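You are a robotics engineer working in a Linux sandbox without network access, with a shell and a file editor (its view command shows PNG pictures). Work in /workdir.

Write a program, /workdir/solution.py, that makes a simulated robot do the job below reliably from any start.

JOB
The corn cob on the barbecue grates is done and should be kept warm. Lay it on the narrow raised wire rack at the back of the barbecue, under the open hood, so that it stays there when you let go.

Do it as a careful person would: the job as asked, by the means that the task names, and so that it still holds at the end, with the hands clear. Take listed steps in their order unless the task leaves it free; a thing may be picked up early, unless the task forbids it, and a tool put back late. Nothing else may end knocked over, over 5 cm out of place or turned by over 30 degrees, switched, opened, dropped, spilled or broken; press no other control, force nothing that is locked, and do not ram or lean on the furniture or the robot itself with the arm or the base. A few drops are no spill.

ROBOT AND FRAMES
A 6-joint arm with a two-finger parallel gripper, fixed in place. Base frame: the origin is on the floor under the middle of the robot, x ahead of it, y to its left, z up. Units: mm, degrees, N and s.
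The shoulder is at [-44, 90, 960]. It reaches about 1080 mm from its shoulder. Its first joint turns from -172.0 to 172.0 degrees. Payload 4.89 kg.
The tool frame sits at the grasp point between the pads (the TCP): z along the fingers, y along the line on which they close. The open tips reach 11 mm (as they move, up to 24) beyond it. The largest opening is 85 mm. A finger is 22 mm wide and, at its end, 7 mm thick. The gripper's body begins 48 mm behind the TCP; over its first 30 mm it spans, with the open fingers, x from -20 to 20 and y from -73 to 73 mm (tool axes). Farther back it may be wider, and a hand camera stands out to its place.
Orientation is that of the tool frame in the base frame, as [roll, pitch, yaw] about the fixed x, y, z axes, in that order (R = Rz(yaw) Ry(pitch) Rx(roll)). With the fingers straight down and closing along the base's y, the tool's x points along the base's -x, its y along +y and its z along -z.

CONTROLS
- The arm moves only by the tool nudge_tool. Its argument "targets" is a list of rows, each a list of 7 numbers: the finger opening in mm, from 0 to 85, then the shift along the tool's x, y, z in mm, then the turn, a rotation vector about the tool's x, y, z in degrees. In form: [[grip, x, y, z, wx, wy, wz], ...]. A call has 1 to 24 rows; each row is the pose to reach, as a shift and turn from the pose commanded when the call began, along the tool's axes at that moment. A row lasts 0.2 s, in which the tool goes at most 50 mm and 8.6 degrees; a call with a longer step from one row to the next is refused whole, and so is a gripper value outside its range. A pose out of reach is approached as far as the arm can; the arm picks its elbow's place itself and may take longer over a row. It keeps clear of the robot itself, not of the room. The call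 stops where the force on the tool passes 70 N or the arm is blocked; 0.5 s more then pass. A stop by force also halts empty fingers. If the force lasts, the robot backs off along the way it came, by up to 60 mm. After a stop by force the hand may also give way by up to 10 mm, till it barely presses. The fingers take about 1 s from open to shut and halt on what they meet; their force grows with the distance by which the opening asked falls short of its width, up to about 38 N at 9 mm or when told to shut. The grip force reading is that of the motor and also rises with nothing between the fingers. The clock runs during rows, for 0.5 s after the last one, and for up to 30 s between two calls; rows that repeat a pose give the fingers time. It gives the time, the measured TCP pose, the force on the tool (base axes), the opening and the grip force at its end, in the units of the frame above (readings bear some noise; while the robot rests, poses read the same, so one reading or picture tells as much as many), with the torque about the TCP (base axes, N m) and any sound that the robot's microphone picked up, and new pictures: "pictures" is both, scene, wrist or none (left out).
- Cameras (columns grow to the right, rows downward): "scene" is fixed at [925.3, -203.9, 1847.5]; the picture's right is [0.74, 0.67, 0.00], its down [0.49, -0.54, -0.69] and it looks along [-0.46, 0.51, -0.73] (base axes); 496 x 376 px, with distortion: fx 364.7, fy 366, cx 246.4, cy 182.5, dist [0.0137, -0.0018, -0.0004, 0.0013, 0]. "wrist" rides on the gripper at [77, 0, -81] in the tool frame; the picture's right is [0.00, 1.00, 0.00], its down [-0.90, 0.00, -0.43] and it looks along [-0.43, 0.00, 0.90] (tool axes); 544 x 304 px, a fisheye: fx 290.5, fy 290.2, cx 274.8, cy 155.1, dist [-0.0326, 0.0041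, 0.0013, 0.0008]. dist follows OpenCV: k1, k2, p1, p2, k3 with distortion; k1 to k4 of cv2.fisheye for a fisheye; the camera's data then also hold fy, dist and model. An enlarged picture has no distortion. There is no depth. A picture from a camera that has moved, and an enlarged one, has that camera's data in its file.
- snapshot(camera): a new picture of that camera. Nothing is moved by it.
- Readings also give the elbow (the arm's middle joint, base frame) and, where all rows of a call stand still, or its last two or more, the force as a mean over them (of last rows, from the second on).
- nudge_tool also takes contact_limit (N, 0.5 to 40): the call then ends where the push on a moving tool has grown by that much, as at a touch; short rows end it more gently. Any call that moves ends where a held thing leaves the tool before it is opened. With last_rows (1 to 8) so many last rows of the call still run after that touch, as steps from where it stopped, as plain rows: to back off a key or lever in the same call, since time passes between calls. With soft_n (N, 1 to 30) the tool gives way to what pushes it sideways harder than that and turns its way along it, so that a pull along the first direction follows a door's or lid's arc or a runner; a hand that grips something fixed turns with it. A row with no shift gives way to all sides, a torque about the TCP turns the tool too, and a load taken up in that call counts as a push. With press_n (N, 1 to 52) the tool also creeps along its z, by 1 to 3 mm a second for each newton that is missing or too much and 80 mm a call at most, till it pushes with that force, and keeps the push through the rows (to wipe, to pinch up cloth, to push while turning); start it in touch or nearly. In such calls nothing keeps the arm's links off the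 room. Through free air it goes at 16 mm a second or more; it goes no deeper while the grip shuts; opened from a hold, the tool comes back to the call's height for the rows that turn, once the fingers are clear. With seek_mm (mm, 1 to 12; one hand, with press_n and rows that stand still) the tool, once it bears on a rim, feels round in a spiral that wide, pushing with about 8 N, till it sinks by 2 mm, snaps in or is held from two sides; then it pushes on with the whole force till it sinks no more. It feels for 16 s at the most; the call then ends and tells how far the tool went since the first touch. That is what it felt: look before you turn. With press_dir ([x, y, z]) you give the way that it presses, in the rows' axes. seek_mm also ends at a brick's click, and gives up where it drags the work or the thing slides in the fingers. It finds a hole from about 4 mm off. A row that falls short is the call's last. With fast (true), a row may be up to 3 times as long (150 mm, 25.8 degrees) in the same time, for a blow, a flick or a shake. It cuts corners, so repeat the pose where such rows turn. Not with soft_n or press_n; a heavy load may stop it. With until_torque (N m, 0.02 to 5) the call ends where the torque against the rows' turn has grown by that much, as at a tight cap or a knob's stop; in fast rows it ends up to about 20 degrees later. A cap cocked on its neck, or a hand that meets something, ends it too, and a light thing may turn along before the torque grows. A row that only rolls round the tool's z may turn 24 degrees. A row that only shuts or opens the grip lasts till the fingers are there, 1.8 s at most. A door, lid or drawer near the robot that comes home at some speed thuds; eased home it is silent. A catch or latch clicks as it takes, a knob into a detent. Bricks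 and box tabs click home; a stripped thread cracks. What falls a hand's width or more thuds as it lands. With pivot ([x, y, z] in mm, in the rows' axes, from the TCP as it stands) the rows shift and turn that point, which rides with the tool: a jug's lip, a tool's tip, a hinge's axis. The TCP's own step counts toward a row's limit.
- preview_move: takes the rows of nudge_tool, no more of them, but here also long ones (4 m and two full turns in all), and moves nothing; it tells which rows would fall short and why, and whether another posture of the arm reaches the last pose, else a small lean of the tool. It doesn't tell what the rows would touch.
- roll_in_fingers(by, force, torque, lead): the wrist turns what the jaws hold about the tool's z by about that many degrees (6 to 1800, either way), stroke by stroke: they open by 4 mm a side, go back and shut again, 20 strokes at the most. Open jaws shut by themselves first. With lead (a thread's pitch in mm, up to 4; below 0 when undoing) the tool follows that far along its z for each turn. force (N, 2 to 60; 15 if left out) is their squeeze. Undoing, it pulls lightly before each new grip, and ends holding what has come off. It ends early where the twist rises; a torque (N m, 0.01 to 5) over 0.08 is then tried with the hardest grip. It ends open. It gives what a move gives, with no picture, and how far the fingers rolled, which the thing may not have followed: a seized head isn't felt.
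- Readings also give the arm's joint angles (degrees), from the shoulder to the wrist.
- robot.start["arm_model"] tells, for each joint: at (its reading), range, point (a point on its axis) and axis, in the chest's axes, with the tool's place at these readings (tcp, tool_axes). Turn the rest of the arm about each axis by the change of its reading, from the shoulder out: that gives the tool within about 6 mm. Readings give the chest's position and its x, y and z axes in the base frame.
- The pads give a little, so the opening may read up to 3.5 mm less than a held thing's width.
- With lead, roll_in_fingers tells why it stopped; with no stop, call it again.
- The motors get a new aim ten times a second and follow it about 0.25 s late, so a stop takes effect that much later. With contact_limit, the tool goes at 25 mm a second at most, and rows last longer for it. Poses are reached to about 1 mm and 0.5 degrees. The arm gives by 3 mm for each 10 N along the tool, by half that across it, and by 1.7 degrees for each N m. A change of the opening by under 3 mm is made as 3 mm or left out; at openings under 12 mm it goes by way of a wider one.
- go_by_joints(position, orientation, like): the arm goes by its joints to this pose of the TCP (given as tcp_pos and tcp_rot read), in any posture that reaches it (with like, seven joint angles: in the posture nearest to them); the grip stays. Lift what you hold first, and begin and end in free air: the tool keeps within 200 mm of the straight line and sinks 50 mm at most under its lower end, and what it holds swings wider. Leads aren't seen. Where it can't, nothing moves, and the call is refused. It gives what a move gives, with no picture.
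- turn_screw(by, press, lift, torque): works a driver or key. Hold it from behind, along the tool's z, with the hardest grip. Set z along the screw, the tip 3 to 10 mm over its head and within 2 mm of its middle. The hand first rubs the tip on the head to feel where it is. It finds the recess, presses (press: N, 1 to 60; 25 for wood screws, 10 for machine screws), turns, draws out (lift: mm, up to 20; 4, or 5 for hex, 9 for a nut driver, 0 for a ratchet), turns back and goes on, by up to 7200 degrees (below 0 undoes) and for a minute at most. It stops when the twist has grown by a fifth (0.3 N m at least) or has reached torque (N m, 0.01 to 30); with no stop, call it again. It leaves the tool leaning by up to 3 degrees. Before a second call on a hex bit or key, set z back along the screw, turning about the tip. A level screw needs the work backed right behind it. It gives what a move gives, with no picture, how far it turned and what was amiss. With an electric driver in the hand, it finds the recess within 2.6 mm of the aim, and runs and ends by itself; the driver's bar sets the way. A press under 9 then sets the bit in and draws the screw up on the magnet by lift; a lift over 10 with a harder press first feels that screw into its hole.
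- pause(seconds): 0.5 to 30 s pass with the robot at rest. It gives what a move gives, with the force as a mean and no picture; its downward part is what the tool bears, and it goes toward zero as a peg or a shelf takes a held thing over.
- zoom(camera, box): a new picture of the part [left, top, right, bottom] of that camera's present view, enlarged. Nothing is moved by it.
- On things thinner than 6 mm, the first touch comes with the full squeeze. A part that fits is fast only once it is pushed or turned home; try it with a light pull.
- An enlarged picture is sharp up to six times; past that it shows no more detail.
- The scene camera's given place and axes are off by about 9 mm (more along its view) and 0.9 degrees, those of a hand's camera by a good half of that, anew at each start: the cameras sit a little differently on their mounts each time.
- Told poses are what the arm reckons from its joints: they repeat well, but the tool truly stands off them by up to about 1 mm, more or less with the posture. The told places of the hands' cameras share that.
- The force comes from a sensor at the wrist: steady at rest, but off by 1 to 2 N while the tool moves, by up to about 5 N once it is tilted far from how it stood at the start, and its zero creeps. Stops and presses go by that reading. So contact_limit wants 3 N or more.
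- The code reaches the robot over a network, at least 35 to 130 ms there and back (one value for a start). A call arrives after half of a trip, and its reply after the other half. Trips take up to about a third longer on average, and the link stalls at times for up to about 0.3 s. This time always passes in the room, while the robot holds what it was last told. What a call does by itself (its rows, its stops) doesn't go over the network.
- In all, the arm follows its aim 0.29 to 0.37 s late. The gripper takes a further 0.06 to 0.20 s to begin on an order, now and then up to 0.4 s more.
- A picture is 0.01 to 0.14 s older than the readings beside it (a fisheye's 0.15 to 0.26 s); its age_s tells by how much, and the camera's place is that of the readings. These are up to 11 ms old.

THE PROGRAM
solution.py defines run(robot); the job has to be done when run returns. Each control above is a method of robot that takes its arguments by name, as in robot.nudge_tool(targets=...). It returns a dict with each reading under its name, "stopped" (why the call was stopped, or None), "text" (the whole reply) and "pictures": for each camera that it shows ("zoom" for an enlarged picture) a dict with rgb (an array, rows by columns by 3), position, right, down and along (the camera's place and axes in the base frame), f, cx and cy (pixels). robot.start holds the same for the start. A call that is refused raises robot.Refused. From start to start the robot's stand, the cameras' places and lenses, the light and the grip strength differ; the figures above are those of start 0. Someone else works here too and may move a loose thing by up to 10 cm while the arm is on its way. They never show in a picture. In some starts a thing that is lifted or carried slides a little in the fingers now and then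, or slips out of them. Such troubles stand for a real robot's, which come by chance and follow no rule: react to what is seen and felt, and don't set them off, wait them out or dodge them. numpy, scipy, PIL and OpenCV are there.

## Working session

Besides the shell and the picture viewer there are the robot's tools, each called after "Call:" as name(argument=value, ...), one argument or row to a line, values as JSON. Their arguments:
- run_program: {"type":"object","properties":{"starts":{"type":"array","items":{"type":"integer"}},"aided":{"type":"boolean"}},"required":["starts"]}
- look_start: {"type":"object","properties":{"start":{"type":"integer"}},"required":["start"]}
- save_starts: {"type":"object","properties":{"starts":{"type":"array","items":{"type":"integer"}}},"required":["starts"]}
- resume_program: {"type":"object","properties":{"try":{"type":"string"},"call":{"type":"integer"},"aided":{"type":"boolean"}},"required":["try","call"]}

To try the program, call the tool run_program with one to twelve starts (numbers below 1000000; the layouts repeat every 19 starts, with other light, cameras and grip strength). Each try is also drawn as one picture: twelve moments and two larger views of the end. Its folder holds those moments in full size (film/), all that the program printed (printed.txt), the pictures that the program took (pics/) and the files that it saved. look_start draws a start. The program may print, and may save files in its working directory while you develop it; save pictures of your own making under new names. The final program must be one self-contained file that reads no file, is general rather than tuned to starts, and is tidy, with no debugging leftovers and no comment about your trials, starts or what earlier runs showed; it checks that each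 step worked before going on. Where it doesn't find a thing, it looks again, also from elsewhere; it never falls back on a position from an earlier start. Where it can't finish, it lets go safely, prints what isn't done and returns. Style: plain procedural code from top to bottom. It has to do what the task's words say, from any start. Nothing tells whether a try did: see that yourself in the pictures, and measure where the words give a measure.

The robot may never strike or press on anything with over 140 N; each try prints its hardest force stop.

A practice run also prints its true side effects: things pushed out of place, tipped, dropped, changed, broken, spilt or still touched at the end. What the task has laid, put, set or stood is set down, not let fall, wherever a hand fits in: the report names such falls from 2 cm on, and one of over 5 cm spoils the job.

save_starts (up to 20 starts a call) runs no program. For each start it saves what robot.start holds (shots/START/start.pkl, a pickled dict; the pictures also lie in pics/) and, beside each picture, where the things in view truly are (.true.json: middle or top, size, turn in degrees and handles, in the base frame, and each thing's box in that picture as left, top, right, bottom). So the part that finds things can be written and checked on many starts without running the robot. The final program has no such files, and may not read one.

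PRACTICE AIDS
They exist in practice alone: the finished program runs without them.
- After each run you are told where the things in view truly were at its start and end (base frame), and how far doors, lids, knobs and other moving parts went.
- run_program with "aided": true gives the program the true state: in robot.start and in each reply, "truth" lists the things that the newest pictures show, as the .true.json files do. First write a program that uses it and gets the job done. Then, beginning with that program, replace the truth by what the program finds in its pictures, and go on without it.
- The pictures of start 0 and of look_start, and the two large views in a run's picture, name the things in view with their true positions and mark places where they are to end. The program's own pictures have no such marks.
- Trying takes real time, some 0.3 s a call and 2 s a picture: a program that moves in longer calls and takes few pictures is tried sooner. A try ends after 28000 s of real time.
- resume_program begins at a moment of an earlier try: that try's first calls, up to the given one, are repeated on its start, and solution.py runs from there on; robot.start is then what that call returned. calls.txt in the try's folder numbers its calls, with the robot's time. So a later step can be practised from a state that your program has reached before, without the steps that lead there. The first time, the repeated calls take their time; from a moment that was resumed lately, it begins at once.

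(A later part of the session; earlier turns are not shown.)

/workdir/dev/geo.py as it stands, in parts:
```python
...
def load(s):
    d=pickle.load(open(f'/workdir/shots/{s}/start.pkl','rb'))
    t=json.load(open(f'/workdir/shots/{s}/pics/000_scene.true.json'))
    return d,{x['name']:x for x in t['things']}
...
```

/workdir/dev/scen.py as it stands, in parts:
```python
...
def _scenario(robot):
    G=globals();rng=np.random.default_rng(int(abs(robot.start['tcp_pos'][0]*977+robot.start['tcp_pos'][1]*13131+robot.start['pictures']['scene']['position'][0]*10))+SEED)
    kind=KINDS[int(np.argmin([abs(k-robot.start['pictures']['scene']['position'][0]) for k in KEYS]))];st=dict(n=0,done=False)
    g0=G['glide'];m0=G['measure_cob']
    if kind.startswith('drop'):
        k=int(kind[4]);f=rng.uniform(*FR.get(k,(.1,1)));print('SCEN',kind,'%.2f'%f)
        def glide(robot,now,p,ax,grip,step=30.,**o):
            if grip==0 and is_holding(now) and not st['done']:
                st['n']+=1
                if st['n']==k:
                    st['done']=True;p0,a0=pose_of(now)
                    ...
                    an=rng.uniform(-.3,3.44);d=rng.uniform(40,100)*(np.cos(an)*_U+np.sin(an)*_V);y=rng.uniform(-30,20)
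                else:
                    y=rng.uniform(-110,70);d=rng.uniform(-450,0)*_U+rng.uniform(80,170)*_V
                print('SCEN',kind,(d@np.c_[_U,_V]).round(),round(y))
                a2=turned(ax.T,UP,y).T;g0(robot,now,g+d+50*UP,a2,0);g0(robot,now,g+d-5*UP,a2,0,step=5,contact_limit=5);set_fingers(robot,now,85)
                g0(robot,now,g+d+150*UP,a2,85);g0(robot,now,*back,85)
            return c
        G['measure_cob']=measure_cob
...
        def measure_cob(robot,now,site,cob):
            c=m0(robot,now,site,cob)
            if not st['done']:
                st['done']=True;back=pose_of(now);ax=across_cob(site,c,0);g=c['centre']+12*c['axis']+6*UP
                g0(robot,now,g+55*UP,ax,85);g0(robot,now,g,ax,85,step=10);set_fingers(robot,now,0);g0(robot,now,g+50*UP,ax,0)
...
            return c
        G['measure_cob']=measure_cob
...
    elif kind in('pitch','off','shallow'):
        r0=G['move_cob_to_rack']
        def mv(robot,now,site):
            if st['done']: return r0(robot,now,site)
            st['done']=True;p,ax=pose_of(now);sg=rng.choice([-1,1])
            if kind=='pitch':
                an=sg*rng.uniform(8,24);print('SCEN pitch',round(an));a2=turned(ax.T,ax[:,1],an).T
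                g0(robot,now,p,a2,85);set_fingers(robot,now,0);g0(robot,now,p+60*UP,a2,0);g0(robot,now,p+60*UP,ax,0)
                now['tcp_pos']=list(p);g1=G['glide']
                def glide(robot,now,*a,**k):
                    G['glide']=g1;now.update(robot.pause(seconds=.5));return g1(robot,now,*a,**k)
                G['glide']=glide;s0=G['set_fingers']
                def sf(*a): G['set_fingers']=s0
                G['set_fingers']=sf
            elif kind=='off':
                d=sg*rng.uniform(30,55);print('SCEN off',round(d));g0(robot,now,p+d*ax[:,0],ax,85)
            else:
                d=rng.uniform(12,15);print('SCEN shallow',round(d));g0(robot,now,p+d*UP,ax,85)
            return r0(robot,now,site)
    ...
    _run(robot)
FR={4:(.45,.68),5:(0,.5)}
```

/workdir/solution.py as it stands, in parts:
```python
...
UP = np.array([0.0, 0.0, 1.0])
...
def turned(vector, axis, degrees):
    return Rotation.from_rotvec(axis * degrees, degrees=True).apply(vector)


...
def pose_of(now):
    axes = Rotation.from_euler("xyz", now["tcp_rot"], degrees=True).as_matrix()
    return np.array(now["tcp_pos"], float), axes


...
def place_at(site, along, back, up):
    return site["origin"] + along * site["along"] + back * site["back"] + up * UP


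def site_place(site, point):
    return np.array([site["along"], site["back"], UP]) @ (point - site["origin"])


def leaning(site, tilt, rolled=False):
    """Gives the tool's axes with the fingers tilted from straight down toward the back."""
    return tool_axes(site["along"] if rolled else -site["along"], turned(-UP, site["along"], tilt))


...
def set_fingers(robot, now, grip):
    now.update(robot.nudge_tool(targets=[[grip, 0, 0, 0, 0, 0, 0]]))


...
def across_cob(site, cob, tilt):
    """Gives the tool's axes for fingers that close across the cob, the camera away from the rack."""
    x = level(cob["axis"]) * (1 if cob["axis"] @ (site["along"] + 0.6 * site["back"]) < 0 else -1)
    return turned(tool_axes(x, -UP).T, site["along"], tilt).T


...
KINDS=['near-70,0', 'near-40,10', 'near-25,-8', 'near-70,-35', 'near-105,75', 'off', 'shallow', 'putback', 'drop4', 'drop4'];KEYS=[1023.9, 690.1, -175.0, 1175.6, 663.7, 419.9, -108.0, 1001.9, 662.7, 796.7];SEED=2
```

Call:
run_program(
  starts=[2002,2003,2004,2005,2006,2007,2008,2009,2010,2011],
  aided=true,
)

```text
start 2002: the program ran to its end; ended at 148 s after 99 calls; force stops 0; side effects: none; picture: runs/019_start2002/film.png
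truly, at the start (base frame, mm): corn cob middle [609.0, 125.0, 960.0], turned -33.0 degrees; warming rack middle [582.0, 664.0, 1185.0], turned -45.0 degrees
truly, at the end (base frame, mm): corn cob middle [671.0, 548.0, 1205.0], turned -38.0 degrees; warming rack middle [582.0, 664.0, 1185.0], turned -45.0 degrees; smoker lid middle [514.0, 453.0, 949.0], turned -45.0 degrees; grill grate middle [636.0, 331.0, 925.0], turned -45.0 degrees; smoker box middle [514.0, 453.0, 903.0], turned -45.0 degrees; grill hood middle [633.0, 713.0, 1358.0], turned to 95.0 degrees (shut 0.0, open 95.0)
truly, parts that move: grill hood turns from 0 (shut) to 95 (open) degrees: 95 at the start, 95 to 95 on the way, 95 at the end; right rear burner knob turns from 0 (shut) to 180 (open) degrees: 0 at the start, 0 to 0 on the way, 0 at the end; fourth burner knob turns from 0 (shut) to 180 (open) degrees: 0 at the start, 0 to 0 on the way, 0 at the end; third burner knob turns from 0 (shut) to 180 (open) degrees: 0 at the start, 0 to 0 on the way, 0 at the end; right igniter button slides from 0 (shut) to 5 (open) mm: -0 at the start, -0 to -0 on the way, -0 at the end
SCEN move [-91. -20.] 5
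Done: the cob lies on the warming rack.
cob#0(400,-362,960,12) survey+ find+ measure+ STOP(t64 touch v-380 z968 w48) cob#14(310,-383,960,17) reach=False find+ measure+ reach=True STOP(t115 touch v-53 z1215 w48) touch=True cob#19(147,-42,1205,0) find+ nudge cob#21(145,-19,1205,7) find+ stays=True
bar v -84.7 z 1171.3 yaw 0.0 mount -2.2 q [[6.6, 4.4], [6.6, 4.4]]

start 2003: the program ran to its end; ended at 166 s after 100 calls; force stops 0; side effects: none; picture: runs/019_start2003/film.png
truly, at the start (base frame, mm): corn cob middle [786.0, 89.0, 960.0], turned -33.0 degrees; warming rack middle [759.0, 629.0, 1185.0], turned -45.0 degrees
truly, at the end (base frame, mm): corn cob middle [756.0, 618.0, 1205.0], turned -47.0 degrees; warming rack middle [759.0, 629.0, 1185.0], turned -45.0 degrees; smoker lid middle [691.0, 417.0, 949.0], turned -45.0 degrees; grill grate middle [533.0, 575.0, 925.0], turned -45.0 degrees; grill hood middle [810.0, 678.0, 1358.0], turned to 95.0 degrees (shut 0.0, open 95.0); smoker box middle [691.0, 417.0, 903.0], turned -45.0 degrees
truly, parts that move: left igniter button slides from 0 (shut) to 5 (open) mm: -0 at the start, -0 to -0 on the way, -0 at the end; grill hood turns from 0 (shut) to 95 (open) degrees: 95 at the start, 95 to 95 on the way, 95 at the end; right rear burner knob turns from 0 (shut) to 180 (open) degrees: 0 at the start, 0 to 0 on the way, 0 at the end; fourth burner knob turns from 0 (shut) to 180 (open) degrees: 0 at the start, 0 to 0 on the way, 0 at the end; third burner knob turns from 0 (shut) to 180 (open) degrees: 0 at the start, 0 to 0 on the way, 0 at the end; right igniter button slides from 0 (shut) to 5 (open) mm: -0 at the start, -0 to -0 on the way, -0 at the end; grill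 drip tray slides from 0 (shut) to 440 (open) mm: 0 at the start, 0 to 0 on the way, 0 at the end
SCEN far [-296.  154.] -63
Done: the cob lies on the warming rack.
cob#0(401,-363,960,12) survey+ find+ measure+ STOP(t73 touch v-208 z962 w48) cob#14(89,-218,955,-53) reach=False find+ measure+ reach=True STOP(t130 touch v-50 z1215 w50) touch=True cob#20(6,-48,1204,0) find+ nudge cob#22(6,-10,1205,-2) find+ stays=True
bar v -80.5 z 1169.1 yaw 0.0 mount -3.0 q [[6.5, 4.0], [6.1, 4.4]]

start 2004: the program ran to its end; ended at 127 s after 81 calls; force stops 0; side effects: none; picture: runs/019_start2004/film.png
truly, at the start (base frame, mm): corn cob middle [680.0, 196.0, 960.0], turned -33.0 degrees; warming rack middle [653.0, 735.0, 1185.0], turned -45.0 degrees
truly, at the end (base frame, mm): corn cob middle [743.0, 618.0, 1205.0], turned -44.0 degrees; warming rack middle [653.0, 735.0, 1185.0], turned -45.0 degrees; smoker lid middle [585.0, 523.0, 949.0], turned -45.0 degrees; grill grate middle [707.0, 402.0, 925.0], turned -45.0 degrees; smoker box middle [585.0, 523.0, 903.0], turned -45.0 degrees; grill hood middle [704.0, 784.0, 1358.0], turned to 95.0 degrees (shut 0.0, open 95.0)
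truly, parts that move: grill hood turns from 0 (shut) to 95 (open) degrees: 95 at the start, 95 to 95 on the way, 95 at the end; right igniter button slides from 0 (shut) to 5 (open) mm: -0 at the start, -0 to -0 on the way, -0 at the end; right rear burner knob turns from 0 (shut) to 180 (open) degrees: 0 at the start, 0 to 0 on the way, 0 at the end; fourth burner knob turns from 0 (shut) to 180 (open) degrees: 0 at the start, 0 to 0 on the way, 0 at the end; third burner knob turns from 0 (shut) to 180 (open) degrees: 0 at the start, 0 to 0 on the way, 0 at the end
SCEN pitch 23
Done: the cob lies on the warming rack.
cob#0(400,-362,960,12) survey+ find+ measure+ reach=True STOP(t88 touch v-73 z1238 w48) STOP(t91 touch v-50 z1216 w48) touch=True cob#15(148,-37,1205,-2) find+ nudge cob#17(146,-19,1205,1) find+ stays=True
bar v -83.1 z 1172.8 yaw 0.4 mount 0.8 q [[6.5, 3.3], [6.7, 3.9]]

start 2005: the program ran to its end; ended at 164 s after 107 calls; force stops 0; side effects: none; picture: runs/019_start2005/film.png
truly, at the start (base frame, mm): corn cob middle [609.0, 54.0, 960.0], turned -33.0 degrees; warming rack middle [582.0, 593.0, 1185.0], turned -45.0 degrees
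truly, at the end (base frame, mm): corn cob middle [626.0, 528.0, 1205.0], turned -41.0 degrees; warming rack middle [583.0, 594.0, 1185.0], turned -45.0 degrees; smoker lid middle [514.0, 382.0, 949.0], turned -45.0 degrees; smoker box middle [514.0, 382.0, 903.0], turned -45.0 degrees; grill grate middle [636.0, 260.0, 925.0], turned -45.0 degrees; grill hood middle [633.0, 642.0, 1358.0], turned to 95.0 degrees (shut 0.0, open 95.0); grill grate middle [356.0, 540.0, 925.0], turned -45.0 degrees
truly, parts that move: grill hood turns from 0 (shut) to 95 (open) degrees: 95 at the start, 95 to 95 on the way, 95 at the end; fourth burner knob turns from 0 (shut) to 180 (open) degrees: 0 at the start, 0 to 0 on the way, 0 at the end; third burner knob turns from 0 (shut) to 180 (open) degrees: 0 at the start, 0 to 0 on the way, 0 at the end; right igniter button slides from 0 (shut) to 5 (open) mm: -0 at the start, -0 to -0 on the way, -0 at the end; right rear burner knob turns from 0 (shut) to 180 (open) degrees: 0 at the start, 0 to 0 on the way, 0 at the end; grill drip tray slides from 0 (shut) to 440 (open) mm: 0 at the start, 0 to 0 on the way, 0 at the end; left igniter button slides from 0 (shut) to 5 (open) mm: -0 at the start, -0 to -0 on the way, -0 at the end
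SCEN far [-276.  170.] -36
Done: the cob lies on the warming rack.
cob#0(400,-362,960,12) survey+ find+ measure+ STOP(t67 touch v-189 z967 w48) cob#14(125,-182,959,-24) reach=False find+ measure+ reach=True STOP(t129 touch v-52 z1216 w49) touch=True cob#23(80,-49,1205,-1) find+ nudge cob#25(77,-15,1205,4) find+ stays=True
bar v -84.0 z 1171.3 yaw 1.2 mount -4.5 q [[6.3, 4.0], [6.5, 4.3]]

start 2006: the program ran to its end; ended at 118 s after 81 calls; force stops 0; side effects: none; picture: runs/019_start2006/film.png
truly, at the start (base frame, mm): corn cob middle [609.0, 195.0, 960.0], turned -33.0 degrees; warming rack middle [582.0, 735.0, 1185.0], turned -45.0 degrees
truly, at the end (base frame, mm): corn cob middle [716.0, 586.0, 1205.0], turned -46.0 degrees; warming rack middle [582.0, 735.0, 1185.0], turned -45.0 degrees; grill grate middle [636.0, 402.0, 925.0], turned -45.0 degrees; smoker lid middle [514.0, 523.0, 949.0], turned -45.0 degrees; smoker box middle [514.0, 523.0, 903.0], turned -45.0 degrees
truly, parts that move: grill hood turns from 0 (shut) to 95 (open) degrees: 95 at the start, 95 to 95 on the way, 95 at the end; right rear burner knob turns from 0 (shut) to 180 (open) degrees: 0 at the start, 0 to 0 on the way, 0 at the end; fourth burner knob turns from 0 (shut) to 180 (open) degrees: 0 at the start, 0 to 0 on the way, 0 at the end; third burner knob turns from 0 (shut) to 180 (open) degrees: 0 at the start, 0 to 0 on the way, 0 at the end; right igniter button slides from 0 (shut) to 5 (open) mm: -0 at the start, -0 to -0 on the way, -0 at the end
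SCEN pitch 23
Done: the cob lies on the warming rack.
cob#0(401,-363,960,12) survey+ find+ measure+ reach=True STOP(t81 touch v-68 z1232 w48) STOP(t84 touch v-49 z1215 w48) touch=True cob#15(200,-35,1205,-2) find+ nudge cob#17(200,-11,1205,-1) find+ stays=True
bar v -81.5 z 1170.7 yaw 0.0 mount 0.0 q [[4.5, 4.5], [4.8, 5.0]]

start 2007: the program ran to its end; ended at 119 s after 80 calls; force stops 0; side effects: none; picture: runs/019_start2007/film.png
truly, at the start (base frame, mm): corn cob middle [680.0, 125.0, 960.0], turned -33.0 degrees; warming rack middle [653.0, 664.0, 1185.0], turned -45.0 degrees
truly, at the end (base frame, mm): corn cob middle [718.0, 586.0, 1205.0], turned -46.0 degrees; warming rack middle [653.0, 664.0, 1185.0], turned -45.0 degrees; smoker lid middle [585.0, 453.0, 949.0], turned -45.0 degrees; smoker box middle [585.0, 453.0, 903.0], turned -45.0 degrees; grill grate middle [707.0, 331.0, 925.0], turned -45.0 degrees; grill hood middle [704.0, 713.0, 1358.0], turned to 95.0 degrees (shut 0.0, open 95.0); grill grate middle [426.0, 611.0, 925.0], turned -45.0 degrees
truly, parts that move: grill hood turns from 0 (shut) to 95 (open) degrees: 95 at the start, 95 to 95 on the way, 95 at the end; right rear burner knob turns from 0 (shut) to 180 (open) degrees: 0 at the start, 0 to 0 on the way, 0 at the end; fourth burner knob turns from 0 (shut) to 180 (open) degrees: 0 at the start, 0 to 0 on the way, 0 at the end; third burner knob turns from 0 (shut) to 180 (open) degrees: 0 at the start, 0 to 0 on the way, 0 at the end; right igniter button slides from 0 (shut) to 5 (open) mm: -0 at the start, -0 to -0 on the way, -0 at the end; grill drip tray slides from 0 (shut) to 440 (open) mm: 0 at the start, 0 to 0 on the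 way, 0 at the end
SCEN pitch 9
Done: the cob lies on the warming rack.
cob#0(400,-362,960,12) survey+ find+ measure+ reach=True STOP(t84 touch v-53 z1215 w48) touch=True cob#15(103,-43,1205,-5) find+ nudge cob#17(101,-9,1205,-1) find+ stays=True
bar v -82.8 z 1170.9 yaw 0.0 mount 3.0 q [[5.4, 3.7], [5.7, 3.8]]

start 2008: the program ran to its end; ended at 166 s after 107 calls; force stops 0; side effects: none; picture: runs/019_start2008/film.png
truly, at the start (base frame, mm): corn cob middle [644.0, 89.0, 960.0], turned -33.0 degrees; warming rack middle [618.0, 629.0, 1185.0], turned -45.0 degrees
truly, at the end (base frame, mm): corn cob middle [683.0, 548.0, 1205.0], turned -47.0 degrees; warming rack middle [618.0, 629.0, 1185.0], turned -45.0 degrees; smoker lid middle [549.0, 417.0, 949.0], turned -45.0 degrees; smoker box middle [549.0, 417.0, 903.0], turned -45.0 degrees; grill grate middle [671.0, 295.0, 925.0], turned -45.0 degrees; grill hood middle [669.0, 678.0, 1358.0], turned to 95.0 degrees (shut 0.0, open 95.0); grill grate middle [391.0, 575.0, 925.0], turned -45.0 degrees
truly, parts that move: grill hood turns from 0 (shut) to 95 (open) degrees: 95 at the start, 95 to 95 on the way, 95 at the end; right rear burner knob turns from 0 (shut) to 180 (open) degrees: 0 at the start, 0 to 0 on the way, 0 at the end; fourth burner knob turns from 0 (shut) to 180 (open) degrees: 0 at the start, 0 to 0 on the way, 0 at the end; third burner knob turns from 0 (shut) to 180 (open) degrees: 0 at the start, 0 to 0 on the way, 0 at the end; right igniter button slides from 0 (shut) to 5 (open) mm: -0 at the start, -0 to -0 on the way, -0 at the end; grill drip tray slides from 0 (shut) to 440 (open) mm: 0 at the start, 0 to 0 on the way, 0 at the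 end; left igniter button slides from 0 (shut) to 5 (open) mm: -0 at the start, -0 to -0 on the way, -0 at the end
SCEN far [-301.  124.] -49
Done: the cob lies on the warming rack.
cob#0(400,-363,960,12) survey+ find+ measure+ STOP(t68 touch v-236 z964 w48) cob#14(101,-233,958,-38) reach=False find+ measure+ reach=True STOP(t131 touch v-50 z1214 w47) touch=True cob#23(103,-33,1205,-2) find+ nudge cob#25(103,-11,1205,-2) find+ stays=True
bar v -82.1 z 1170.9 yaw -0.4 mount 6.8 q [[5.7, 3.4], [6.3, 3.8]]

start 2009: the program ran to its end; ended at 163 s after 107 calls; force stops 0; side effects: none; picture: runs/019_start2009/film.png
truly, at the start (base frame, mm): corn cob middle [609.0, 195.0, 960.0], turned -33.0 degrees; warming rack middle [583.0, 735.0, 1185.0], turned -45.0 degrees
truly, at the end (base frame, mm): corn cob middle [714.0, 586.0, 1205.0], turned -46.0 degrees; warming rack middle [583.0, 735.0, 1185.0], turned -45.0 degrees; grill grate middle [636.0, 401.0, 925.0], turned -45.0 degrees; smoker lid middle [514.0, 523.0, 949.0], turned -45.0 degrees; smoker box middle [514.0, 523.0, 903.0], turned -45.0 degrees
truly, parts that move: grill hood turns from 0 (shut) to 95 (open) degrees: 95 at the start, 95 to 95 on the way, 95 at the end; right rear burner knob turns from 0 (shut) to 180 (open) degrees: 0 at the start, 0 to 0 on the way, 0 at the end; fourth burner knob turns from 0 (shut) to 180 (open) degrees: 0 at the start, 0 to 0 on the way, 0 at the end; third burner knob turns from 0 (shut) to 180 (open) degrees: 0 at the start, 0 to 0 on the way, 0 at the end; right igniter button slides from 0 (shut) to 5 (open) mm: -0 at the start, -0 to -0 on the way, -0 at the end; left igniter button slides from 0 (shut) to 5 (open)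 mm: -0 at the start, -0 to -0 on the way, -0 at the end; grill drip tray slides from 0 (shut) to 440 (open) mm: 0 at the start, 0 to 0 on the way, 0 at the end; smoker knob turns from 0 (shut) to 180 (open) degrees: 0 at the start, 0 to 0 on the way, 0 at the end
SCEN far [-397.  112.] -10
Done: the cob lies on the warming rack.
cob#0(400,-363,960,12) survey+ find+ measure+ STOP(t66 touch v-250 z967 w48) cob#14(4,-250,960,2) reach=False find+ measure+ reach=True STOP(t129 touch v-52 z1216 w48) touch=True cob#23(198,-44,1205,0) find+ nudge cob#25(198,-13,1205,-1) find+ stays=True
bar v -82.8 z 1170.2 yaw 0.4 mount 3.8 q [[6.5, 4.1], [5.9, 4.5]]

start 2010: the program ran to its end; ended at 166 s after 100 calls; force stops 0; side effects: none; picture: runs/019_start2010/film.png
truly, at the start (base frame, mm): corn cob middle [680.0, 125.0, 960.0], turned -33.0 degrees; warming rack middle [653.0, 664.0, 1185.0], turned -45.0 degrees
truly, at the end (base frame, mm): corn cob middle [710.0, 594.0, 1205.0], turned 138.0 degrees; warming rack middle [653.0, 664.0, 1185.0], turned -45.0 degrees; smoker lid middle [585.0, 453.0, 949.0], turned -45.0 degrees; smoker box middle [585.0, 453.0, 903.0], turned -45.0 degrees; grill grate middle [707.0, 331.0, 925.0], turned -45.0 degrees; grill hood middle [704.0, 713.0, 1358.0], turned to 95.0 degrees (shut 0.0, open 95.0); grill grate middle [426.0, 611.0, 925.0], turned -45.0 degrees
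truly, parts that move: grill hood turns from 0 (shut) to 95 (open) degrees: 95 at the start, 95 to 95 on the way, 95 at the end; fourth burner knob turns from 0 (shut) to 180 (open) degrees: 0 at the start, 0 to 0 on the way, 0 at the end; third burner knob turns from 0 (shut) to 180 (open) degrees: 0 at the start, 0 to 0 on the way, 0 at the end; right igniter button slides from 0 (shut) to 5 (open) mm: -0 at the start, -0 to -0 on the way, -0 at the end; right rear burner knob turns from 0 (shut) to 180 (open) degrees: 0 at the start, 0 to 0 on the way, 0 at the end; grill drip tray slides from 0 (shut) to 440 (open) mm: 0 at the start, 0 to 0 on the way, 0 at the end; left igniter button slides from 0 (shut) to 5 (open) mm: -0 at the start, -0 to -0 on the way, -0 at the end; smoker knob turns from 0 (shut) to 180 (open) degrees: 0 at the start, 0 to 0 on the way, 0 at the end
SCEN far [-373.  166.] -82
Done: the cob lies on the warming rack.
cob#0(400,-362,960,12) survey+ find+ measure+ STOP(t70 touch v-193 z972 w47) cob#14(39,-176,960,-69) reach=False find+ measure+ reach=True STOP(t130 touch v-48 z1216 w49) touch=True cob#20(91,-50,1204,179) find+ nudge cob#22(90,-9,1205,183) find+ stays=True
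bar v -79.4 z 1170.5 yaw 1.2 mount 6.8 q [[7.2, 2.8], [6.5, 3.2]]

start 2011: the program ran to its end; ended at 119 s after 77 calls; force stops 0; side effects: none; picture: runs/019_start2011/film.png
truly, at the start (base frame, mm): corn cob middle [644.0, 89.0, 960.0], turned -33.0 degrees; warming rack middle [618.0, 629.0, 1185.0], turned -45.0 degrees
truly, at the end (base frame, mm): corn cob middle [664.0, 556.0, 1205.0], turned -37.0 degrees; warming rack middle [618.0, 629.0, 1185.0], turned -45.0 degrees; smoker lid middle [549.0, 417.0, 949.0], turned -45.0 degrees; smoker box middle [549.0, 417.0, 903.0], turned -45.0 degrees; grill grate middle [671.0, 295.0, 925.0], turned -45.0 degrees; grill hood middle [669.0, 678.0, 1358.0], turned to 95.0 degrees (shut 0.0, open 95.0); grill grate middle [391.0, 575.0, 925.0], turned -45.0 degrees
truly, parts that move: grill hood turns from 0 (shut) to 95 (open) degrees: 95 at the start, 95 to 95 on the way, 95 at the end; fourth burner knob turns from 0 (shut) to 180 (open) degrees: 0 at the start, 0 to 0 on the way, 0 at the end; third burner knob turns from 0 (shut) to 180 (open) degrees: 0 at the start, 0 to 0 on the way, 0 at the end; right igniter button slides from 0 (shut) to 5 (open) mm: -0 at the start, -0 to -0 on the way, -0 at the end; right rear burner knob turns from 0 (shut) to 180 (open) degrees: 0 at the start, 0 to 0 on the way, 0 at the end; left igniter button slides from 0 (shut) to 5 (open) mm: -0 at the start, -0 to -0 on the way, -0 at the end
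SCEN shallow 8
Done: the cob lies on the warming rack.
cob#0(400,-363,960,12) survey+ find+ measure+ reach=True STOP(t83 touch v-53 z1216 w48) touch=True cob#15(85,-41,1205,0) find+ nudge cob#17(84,-19,1205,8) find+ stays=True
bar v -83.5 z 1171.1 yaw 0.4 mount -3.0 q [[6.4, 3.4], [6.5, 3.7]]
```

```bash
cd /workdir; python3 - <<'E'
s=open('/workdir/dev/scen.py').read()
s=s.replace("kind=KINDS[rng.integers(len(KINDS))]","kind=KINDS[int(np.argmin([abs(k-robot.start['pictures']['scene']['position'][0]) for k in KEYS]))]")
s=s.replace("    elif kind in('pitch','off','shallow'):","""    elif kind.startswith('near'):
        def measure_cob(robot,now,site,cob):
            c=m0(robot,now,site,cob)
            if not st['done']:
                st['done']=True;back=pose_of(now);ax=across_cob(site,c,0);g=c['centre']+12*c['axis']+6*UP
                g0(robot,now,g+55*UP,ax,85);g0(robot,now,g,ax,85,step=10);set_fingers(robot,now,0);g0(robot,now,g+50*UP,ax,0)
                b,y=eval(kind[4:]);print('SCEN',kind);al=rng.uniform(130,220)
                a2=turned(leaning(site,22 if abs(y)<50 else 0).T,UP,y).T;h=site_place(site,g)[2]
                g0(robot,now,place_at(site,al,-200,h+25),a2,0);g0(robot,now,place_at(site,al,b,h+25),a2,0,step=10);g0(robot,now,place_at(site,al,b,h-5),a2,0,step=5,contact_limit=5);set_fingers(robot,now,58)
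                g0(robot,now,pose_of(now)[0]-60*a2[:,2],a2,58,step=8);g0(robot,now,place_at(site,al,-220,h+100),a2,85);g0(robot,now,*back,85)
            return c
        G['measure_cob']=measure_cob
    elif kind=='putback':
        t0=G['touch_down'];print('SCEN putback')
        def touch_down(*a):
            r=t0(*a) and st['done'];st['done']=True;return r
        G['touch_down']=touch_down
    elif kind in('pitch','off','shallow'):""")
s=s.replace("d=rng.uniform(8,14)","d=rng.uniform(12,15)").replace("FR={4:(.3,1)","FR={4:(.45,.68)")
open('/workdir/dev/scen.py','w').write(s)
E
cat > dev/build.py <<'E'
import sys;sys.path.insert(0,'/workdir/dev')
from geo import *
P=eval(sys.argv[1])
src=''.join(open(f'/workdir/dev/{n}.py').read() for n in ('part1','part2','spy','scen'))
open('/workdir/solution.py','w').write(src+f"KINDS={list(P.values())};KEYS={[float(load(s)[0]['pictures']['scene']['position'][0]) for s in P]};SEED=2\n")
E
python3 dev/build.py "{2012:'near-70,0',2014:'near-40,10',2015:'near-25,-8',2016:'near-70,-35',2017:'near-105,75',2018:'off',2019:'shallow',2020:'putback',2021:'drop4',2022:'drop4'}"; python3 -c "import solution"
```

```text
(no output)
```

Call:
run_program(
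  starts=[2012,2014,2015,2016,2017,2018,2019,2020,2021,2022],
  aided=true,
)

```text
start 2012: the program ran to its end; ended at 163 s after 101 calls; force stops 0; side effects: none; picture: runs/020_start2012/film.png
truly, at the start (base frame, mm): corn cob middle [644.0, 89.0, 960.0], turned -33.0 degrees; warming rack middle [618.0, 629.0, 1185.0], turned -45.0 degrees
truly, at the end (base frame, mm): corn cob middle [664.0, 555.0, 1205.0], turned -42.0 degrees; warming rack middle [618.0, 629.0, 1185.0], turned -45.0 degrees; smoker lid middle [549.0, 417.0, 949.0], turned -45.0 degrees; smoker box middle [549.0, 417.0, 903.0], turned -45.0 degrees; grill grate middle [671.0, 295.0, 925.0], turned -45.0 degrees; grill hood middle [669.0, 678.0, 1358.0], turned to 95.0 degrees (shut 0.0, open 95.0); grill grate middle [391.0, 575.0, 925.0], turned -45.0 degrees
truly, parts that move: grill hood turns from 0 (shut) to 95 (open) degrees: 95 at the start, 95 to 95 on the way, 95 at the end; right rear burner knob turns from 0 (shut) to 180 (open) degrees: 0 at the start, 0 to 0 on the way, 0 at the end; fourth burner knob turns from 0 (shut) to 180 (open) degrees: 0 at the start, 0 to 0 on the way, 0 at the end; third burner knob turns from 0 (shut) to 180 (open) degrees: 0 at the start, 0 to 0 on the way, 0 at the end; right igniter button slides from 0 (shut) to 5 (open) mm: -0 at the start, -0 to -0 on the way, -0 at the end; grill drip tray slides from 0 (shut) to 440 (open) mm: 0 at the start, 0 to 0 on the way, 0 at the end
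SCEN near-70,0
Done: the cob lies on the warming rack.
cob#0(400,-363,960,12) survey+ find+ measure+ STOP(t72 touch v-151 z966 w48) cob#14(264,-156,959,1) reach=False find+ measure+ reach=True STOP(t128 touch v-52 z1216 w48) touch=True cob#19(85,-38,1205,2) find+ nudge cob#21(85,-20,1205,3) find+ stays=True
bar v -84.5 z 1172.3 yaw 1.2 mount -5.2 q [[5.8, 4.2], [6.5, 4.3]]

start 2014: the program ran to its end; ended at 164 s after 101 calls; force stops 0; side effects: none; picture: runs/020_start2014/film.png
truly, at the start (base frame, mm): corn cob middle [609.0, 125.0, 960.0], turned -33.0 degrees; warming rack middle [582.0, 664.0, 1185.0], turned -45.0 degrees
truly, at the end (base frame, mm): corn cob middle [672.0, 552.0, 1205.0], turned -45.0 degrees; warming rack middle [582.0, 664.0, 1185.0], turned -45.0 degrees; smoker lid middle [514.0, 453.0, 949.0], turned -45.0 degrees; grill grate middle [636.0, 331.0, 925.0], turned -45.0 degrees; smoker box middle [514.0, 453.0, 903.0], turned -45.0 degrees; grill hood middle [633.0, 713.0, 1358.0], turned to 95.0 degrees (shut 0.0, open 95.0)
truly, parts that move: grill hood turns from 0 (shut) to 95 (open) degrees: 95 at the start, 95 to 95 on the way, 95 at the end; right rear burner knob turns from 0 (shut) to 180 (open) degrees: 0 at the start, 0 to 0 on the way, 0 at the end; fourth burner knob turns from 0 (shut) to 180 (open) degrees: 0 at the start, 0 to 0 on the way, 0 at the end; third burner knob turns from 0 (shut) to 180 (open) degrees: 0 at the start, 0 to 0 on the way, 0 at the end; right igniter button slides from 0 (shut) to 5 (open) mm: -0 at the start, -0 to -0 on the way, -0 at the end
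SCEN near-40,10
Done: the cob lies on the warming rack.
cob#0(400,-362,960,12) survey+ find+ measure+ STOP(t73 touch v-120 z966 w48) cob#14(333,-124,959,10) reach=False find+ measure+ reach=True STOP(t128 touch v-48 z1215 w47) touch=True cob#19(143,-30,1205,-3) find+ nudge cob#21(143,-16,1205,0) find+ stays=True
bar v -80.5 z 1171.2 yaw 0.0 mount -3.0 q [[5.2, 4.1], [5.0, 5.0]]

start 2015: the program ran to its end; ended at 158 s after 101 calls; force stops 0; side effects: none; picture: runs/020_start2015/film.png
truly, at the start (base frame, mm): corn cob middle [786.0, 89.0, 960.0], turned -33.0 degrees; warming rack middle [759.0, 629.0, 1185.0], turned -45.0 degrees
truly, at the end (base frame, mm): corn cob middle [747.0, 628.0, 1205.0], turned -43.0 degrees; warming rack middle [759.0, 629.0, 1185.0], turned -45.0 degrees; smoker lid middle [693.0, 420.0, 949.0], turned -45.0 degrees; grill grate middle [533.0, 575.0, 925.0], turned -45.0 degrees; grill hood middle [810.0, 678.0, 1358.0], turned to 95.0 degrees (shut 0.0, open 95.0); smoker box middle [691.0, 418.0, 903.0], turned -45.0 degrees
truly, parts that move: grill hood turns from 0 (shut) to 95 (open) degrees: 95 at the start, 95 to 95 on the way, 95 at the end; right rear burner knob turns from 0 (shut) to 180 (open) degrees: 0 at the start, 0 to 0 on the way, 0 at the end; fourth burner knob turns from 0 (shut) to 180 (open) degrees: 0 at the start, 0 to 0 on the way, 0 at the end; third burner knob turns from 0 (shut) to 180 (open) degrees: 0 at the start, 0 to 0 on the way, 0 at the end; right igniter button slides from 0 (shut) to 5 (open) mm: -0 at the start, -0 to -0 on the way, -0 at the end; grill drip tray slides from 0 (shut) to 440 (open) mm: 0 at the start, 0 to 0 on the way, 0 at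 the end
SCEN near-25,-8
Done: the cob lies on the warming rack.
cob#0(401,-363,960,12) survey+ find+ measure+ STOP(t71 touch v-107 z980 w47) cob#14(204,-98,960,7) reach=False find+ measure+ reach=True STOP(t124 touch v-53 z1217 w50) touch=True cob#19(-6,-35,1205,-3) find+ nudge cob#21(-8,-9,1205,2) find+ stays=True
bar v -81.0 z 1170.3 yaw 0.0 mount -5.2 q [[6.8, 3.7], [6.5, 4.1]]

start 2016: the program ran to its end; ended at 160 s after 101 calls; force stops 0; side effects: none; picture: runs/020_start2016/film.png
truly, at the start (base frame, mm): corn cob middle [680.0, 196.0, 960.0], turned -33.0 degrees; warming rack middle [653.0, 735.0, 1185.0], turned -45.0 degrees
truly, at the end (base frame, mm): corn cob middle [751.0, 628.0, 1205.0], turned -43.0 degrees; warming rack middle [653.0, 735.0, 1185.0], turned -45.0 degrees; smoker lid middle [585.0, 523.0, 949.0], turned -45.0 degrees; grill grate middle [707.0, 402.0, 925.0], turned -45.0 degrees; smoker box middle [585.0, 523.0, 903.0], turned -45.0 degrees; grill hood middle [704.0, 784.0, 1358.0], turned to 95.0 degrees (shut 0.0, open 95.0)
truly, parts that move: grill hood turns from 0 (shut) to 95 (open) degrees: 95 at the start, 95 to 95 on the way, 95 at the end; right igniter button slides from 0 (shut) to 5 (open) mm: -0 at the start, -0 to -0 on the way, -0 at the end; right rear burner knob turns from 0 (shut) to 180 (open) degrees: 0 at the start, 0 to 0 on the way, 0 at the end; fourth burner knob turns from 0 (shut) to 180 (open) degrees: 0 at the start, 0 to 0 on the way, 0 at the end; third burner knob turns from 0 (shut) to 180 (open) degrees: 0 at the start, 0 to 0 on the way, 0 at the end
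SCEN near-70,-35
Done: the cob lies on the warming rack.
cob#0(400,-362,960,12) survey+ find+ measure+ STOP(t70 touch v-150 z965 w48) cob#14(287,-146,959,-35) reach=False find+ measure+ reach=True STOP(t125 touch v-50 z1215 w48) touch=True cob#19(147,-37,1205,0) find+ nudge cob#21(145,-6,1205,2) find+ stays=True
bar v -79.5 z 1170.9 yaw 0.0 mount 3.0 q [[6.7, 2.7], [6.8, 3.4]]

start 2017: the program ran to its end; ended at 161 s after 101 calls; force stops 0; side effects: none; picture: runs/020_start2017/film.png
truly, at the start (base frame, mm): corn cob middle [609.0, 54.0, 960.0], turned -33.0 degrees; warming rack middle [582.0, 593.0, 1185.0], turned -45.0 degrees
truly, at the end (base frame, mm): corn cob middle [643.0, 515.0, 1205.0], turned -46.0 degrees; warming rack middle [582.0, 594.0, 1185.0], turned -45.0 degrees; smoker lid middle [514.0, 382.0, 949.0], turned -45.0 degrees; smoker box middle [514.0, 382.0, 903.0], turned -45.0 degrees; grill grate middle [636.0, 260.0, 925.0], turned -45.0 degrees; grill hood middle [633.0, 642.0, 1358.0], turned to 95.0 degrees (shut 0.0, open 95.0); grill grate middle [356.0, 540.0, 925.0], turned -45.0 degrees
truly, parts that move: grill hood turns from 0 (shut) to 95 (open) degrees: 95 at the start, 95 to 95 on the way, 95 at the end; right rear burner knob turns from 0 (shut) to 180 (open) degrees: 0 at the start, 0 to 0 on the way, 0 at the end; fourth burner knob turns from 0 (shut) to 180 (open) degrees: 0 at the start, 0 to 0 on the way, 0 at the end; third burner knob turns from 0 (shut) to 180 (open) degrees: 0 at the start, 0 to 0 on the way, 0 at the end; right igniter button slides from 0 (shut) to 5 (open) mm: -0 at the start, -0 to -0 on the way, -0 at the end; left igniter button slides from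 0 (shut) to 5 (open) mm: -0 at the start, -0 to -0 on the way, -0 at the end; grill drip tray slides from 0 (shut) to 440 (open) mm: 0 at the start, 0 to 0 on the way, 0 at the end
SCEN near-105,75
Done: the cob lies on the warming rack.
cob#0(400,-362,960,12) survey+ find+ measure+ STOP(t69 touch v-187 z968 w48) cob#14(322,-197,960,75) reach=False find+ measure+ reach=True STOP(t126 touch v-52 z1216 w48) touch=True cob#19(98,-46,1205,-1) find+ nudge cob#21(98,-12,1205,-1) find+ stays=True
bar v -82.6 z 1171.6 yaw 0.0 mount 1.5 q [[6.3, 3.2], [6.5, 3.8]]

start 2018: the program ran to its end; ended at 117 s after 77 calls; force stops 0; side effects: none; picture: runs/020_start2018/film.png
truly, at the start (base frame, mm): corn cob middle [609.0, 195.0, 960.0], turned -33.0 degrees; warming rack middle [583.0, 735.0, 1185.0], turned -45.0 degrees
truly, at the end (base frame, mm): corn cob middle [683.0, 617.0, 1205.0], turned -45.0 degrees; warming rack middle [583.0, 735.0, 1185.0], turned -45.0 degrees; grill grate middle [636.0, 401.0, 925.0], turned -45.0 degrees; smoker lid middle [514.0, 523.0, 949.0], turned -45.0 degrees; smoker box middle [514.0, 523.0, 903.0], turned -45.0 degrees
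truly, parts that move: grill hood turns from 0 (shut) to 95 (open) degrees: 95 at the start, 95 to 95 on the way, 95 at the end; third burner knob turns from 0 (shut) to 180 (open) degrees: 0 at the start, 0 to 0 on the way, 0 at the end; right igniter button slides from 0 (shut) to 5 (open) mm: -0 at the start, -0 to -0 on the way, -0 at the end; right rear burner knob turns from 0 (shut) to 180 (open) degrees: 0 at the start, 0 to 0 on the way, 0 at the end; fourth burner knob turns from 0 (shut) to 180 (open) degrees: 0 at the start, 0 to 0 on the way, 0 at the end
SCEN off -43
Done: the cob lies on the warming rack.
cob#0(400,-363,960,12) survey+ find+ measure+ reach=True STOP(t81 touch v-49 z1214 w46) touch=True cob#15(156,-37,1205,-3) find+ nudge cob#17(154,-13,1205,0) find+ stays=True
bar v -82.4 z 1172.1 yaw 0.0 mount -3.8 q [[5.3, 4.2], [5.4, 4.8]]

start 2019: the program ran to its end; ended at 117 s after 77 calls; force stops 0; side effects: none; picture: runs/020_start2019/film.png
truly, at the start (base frame, mm): corn cob middle [680.0, 125.0, 960.0], turned -33.0 degrees; warming rack middle [653.0, 664.0, 1185.0], turned -45.0 degrees
truly, at the end (base frame, mm): corn cob middle [701.0, 590.0, 1205.0], turned -45.0 degrees; warming rack middle [653.0, 664.0, 1185.0], turned -45.0 degrees; smoker lid middle [585.0, 453.0, 949.0], turned -45.0 degrees; smoker box middle [585.0, 453.0, 903.0], turned -45.0 degrees; grill grate middle [707.0, 331.0, 925.0], turned -45.0 degrees; grill hood middle [704.0, 713.0, 1358.0], turned to 95.0 degrees (shut 0.0, open 95.0); grill grate middle [426.0, 611.0, 925.0], turned -45.0 degrees
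truly, parts that move: grill hood turns from 0 (shut) to 95 (open) degrees: 95 at the start, 95 to 95 on the way, 95 at the end; right igniter button slides from 0 (shut) to 5 (open) mm: -0 at the start, -0 to -0 on the way, -0 at the end; right rear burner knob turns from 0 (shut) to 180 (open) degrees: 0 at the start, 0 to 0 on the way, 0 at the end; fourth burner knob turns from 0 (shut) to 180 (open) degrees: 0 at the start, 0 to 0 on the way, 0 at the end; third burner knob turns from 0 (shut) to 180 (open) degrees: 0 at the start, 0 to 0 on the way, 0 at the end
SCEN shallow 14
Done: the cob lies on the warming rack.
cob#0(400,-362,960,12) survey+ find+ measure+ reach=True STOP(t82 touch v-55 z1218 w48) touch=True cob#15(86,-37,1205,0) find+ nudge cob#17(86,-18,1205,0) find+ stays=True
bar v -83.1 z 1171.4 yaw 0.8 mount 2.2 q [[6.5, 3.2], [6.7, 3.4]]

start 2020: the program ran to its end; ended at 163 s after 100 calls; force stops 0; side effects: none; picture: runs/020_start2020/film.png
truly, at the start (base frame, mm): corn cob middle [644.0, 89.0, 960.0], turned -33.0 degrees; warming rack middle [618.0, 629.0, 1185.0], turned -45.0 degrees
truly, at the end (base frame, mm): corn cob middle [672.0, 562.0, 1205.0], turned -40.0 degrees; warming rack middle [618.0, 629.0, 1185.0], turned -45.0 degrees; smoker lid middle [549.0, 417.0, 949.0], turned -45.0 degrees; smoker box middle [549.0, 417.0, 903.0], turned -45.0 degrees; grill grate middle [671.0, 295.0, 925.0], turned -45.0 degrees; grill hood middle [669.0, 678.0, 1358.0], turned to 95.0 degrees (shut 0.0, open 95.0); grill grate middle [391.0, 575.0, 925.0], turned -45.0 degrees
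truly, parts that move: grill hood turns from 0 (shut) to 95 (open) degrees: 95 at the start, 95 to 95 on the way, 95 at the end; right rear burner knob turns from 0 (shut) to 180 (open) degrees: 0 at the start, 0 to 0 on the way, 0 at the end; fourth burner knob turns from 0 (shut) to 180 (open) degrees: 0 at the start, 0 to 0 on the way, 0 at the end; third burner knob turns from 0 (shut) to 180 (open) degrees: 0 at the start, 0 to 0 on the way, 0 at the end; right igniter button slides from 0 (shut) to 5 (open) mm: -0 at the start, -0 to -0 on the way, -0 at the end; left igniter button slides from 0 (shut) to 5 (open) mm: -0 at the start, -0 to -0 on the way, -0 at the end; grill drip tray slides from 0 (shut) to 440 (open) mm: 0 at the start, 0 to 0 on the way, 0 at the end
SCEN putback
Done: the cob lies on the warming rack.
cob#0(400,-363,960,12) survey+ find+ measure+ reach=True STOP(t76 touch v-54 z1215 w48) touch=True STOP(t90 touch v-360 z970 w47) cob#15(400,-359,960,11) find+ measure+ reach=True STOP(t130 touch v-52 z1215 w48) touch=True cob#18(88,-40,1205,0) find+ nudge cob#20(86,-9,1205,5) find+ stays=True
bar v -84.4 z 1170.8 yaw 0.4 mount 0.0 q [[5.8, 3.9], [6.0, 3.9]]

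start 2021: the program ran to its end; ended at 150 s after 98 calls; force stops 0; side effects: none; picture: runs/020_start2021/film.png
truly, at the start (base frame, mm): corn cob middle [609.0, 125.0, 960.0], turned -33.0 degrees; warming rack middle [582.0, 664.0, 1185.0], turned -45.0 degrees
truly, at the end (base frame, mm): corn cob middle [668.0, 558.0, 1204.0], turned -42.0 degrees; warming rack middle [582.0, 664.0, 1185.0], turned -45.0 degrees; smoker lid middle [514.0, 453.0, 949.0], turned -45.0 degrees; grill grate middle [636.0, 331.0, 925.0], turned -45.0 degrees; smoker box middle [514.0, 453.0, 903.0], turned -45.0 degrees; grill hood middle [633.0, 713.0, 1358.0], turned to 95.0 degrees (shut 0.0, open 95.0)
truly, parts that move: grill hood turns from 0 (shut) to 95 (open) degrees: 95 at the start, 95 to 95 on the way, 95 at the end; right rear burner knob turns from 0 (shut) to 180 (open) degrees: 0 at the start, 0 to 0 on the way, 0 at the end; fourth burner knob turns from 0 (shut) to 180 (open) degrees: 0 at the start, 0 to 0 on the way, 0 at the end; third burner knob turns from 0 (shut) to 180 (open) degrees: 0 at the start, 0 to 0 on the way, 0 at the end; right igniter button slides from 0 (shut) to 5 (open) mm: -0 at the start, -0 to -0 on the way, -0 at the end; left igniter button slides from 0 (shut) to 5 (open) mm: -0 at the start, -0 to -0 on the way, -0 at the end; grill drip tray slides from 0 (shut) to 440 (open) mm: 0 at the start, 0 to 0 on the way, 0 at the end
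SCEN drop4 0.54
Done: the cob lies on the warming rack.
cob#0(400,-362,960,12) survey+ find+ measure+ reach=True DROP[ 151. -120. 1239.] cob#15(144,-180,958,3) find+ measure+ reach=True STOP(t116 touch v-52 z1216 w51) touch=True cob#19(137,-34,1204,-1) find+ nudge cob#21(136,-14,1204,3) find+ stays=True
bar v -81.9 z 1170.0 yaw 0.8 mount -1.5 q [[5.9, 3.9], [6.0, 4.6]]

start 2022: the program ran to its end; ended at 149 s after 98 calls; force stops 0; side effects: none; picture: runs/020_start2022/film.png
truly, at the start (base frame, mm): corn cob middle [786.0, 89.0, 960.0], turned -33.0 degrees; warming rack middle [759.0, 629.0, 1185.0], turned -45.0 degrees
truly, at the end (base frame, mm): corn cob middle [754.0, 623.0, 1205.0], turned -46.0 degrees; warming rack middle [759.0, 629.0, 1185.0], turned -45.0 degrees; smoker lid middle [691.0, 417.0, 949.0], turned -45.0 degrees; grill grate middle [533.0, 575.0, 925.0], turned -45.0 degrees; grill hood middle [810.0, 678.0, 1358.0], turned to 95.0 degrees (shut 0.0, open 95.0); smoker box middle [691.0, 417.0, 903.0], turned -45.0 degrees
truly, parts that move: left igniter button slides from 0 (shut) to 5 (open) mm: -0 at the start, -0 to -0 on the way, -0 at the end; grill hood turns from 0 (shut) to 95 (open) degrees: 95 at the start, 95 to 95 on the way, 95 at the end; fourth burner knob turns from 0 (shut) to 180 (open) degrees: 0 at the start, 0 to 0 on the way, 0 at the end; third burner knob turns from 0 (shut) to 180 (open) degrees: 0 at the start, 0 to 0 on the way, 0 at the end; right igniter button slides from 0 (shut) to 5 (open) mm: -0 at the start, -0 to -0 on the way, -0 at the end; right rear burner knob turns from 0 (shut) to 180 (open) degrees: 0 at the start, 0 to 0 on the way, 0 at the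 end; grill drip tray slides from 0 (shut) to 440 (open) mm: 0 at the start, 0 to 0 on the way, 0 at the end; smoker knob turns from 0 (shut) to 180 (open) degrees: 0 at the start, 0 to 0 on the way, 0 at the end
SCEN drop4 0.48
Done: the cob lies on the warming rack.
cob#0(401,-363,960,12) survey+ find+ measure+ reach=True DROP[  11. -122. 1238.] cob#15(-14,-157,960,-15) find+ measure+ reach=True STOP(t115 touch v-49 z1216 w50) touch=True cob#19(1,-35,1205,0) find+ nudge cob#21(1,-8,1205,-1) find+ stays=True
bar v -78.7 z 1169.2 yaw 0.0 mount 2.2 q [[6.3, 4.0], [5.6, 4.5]]
```

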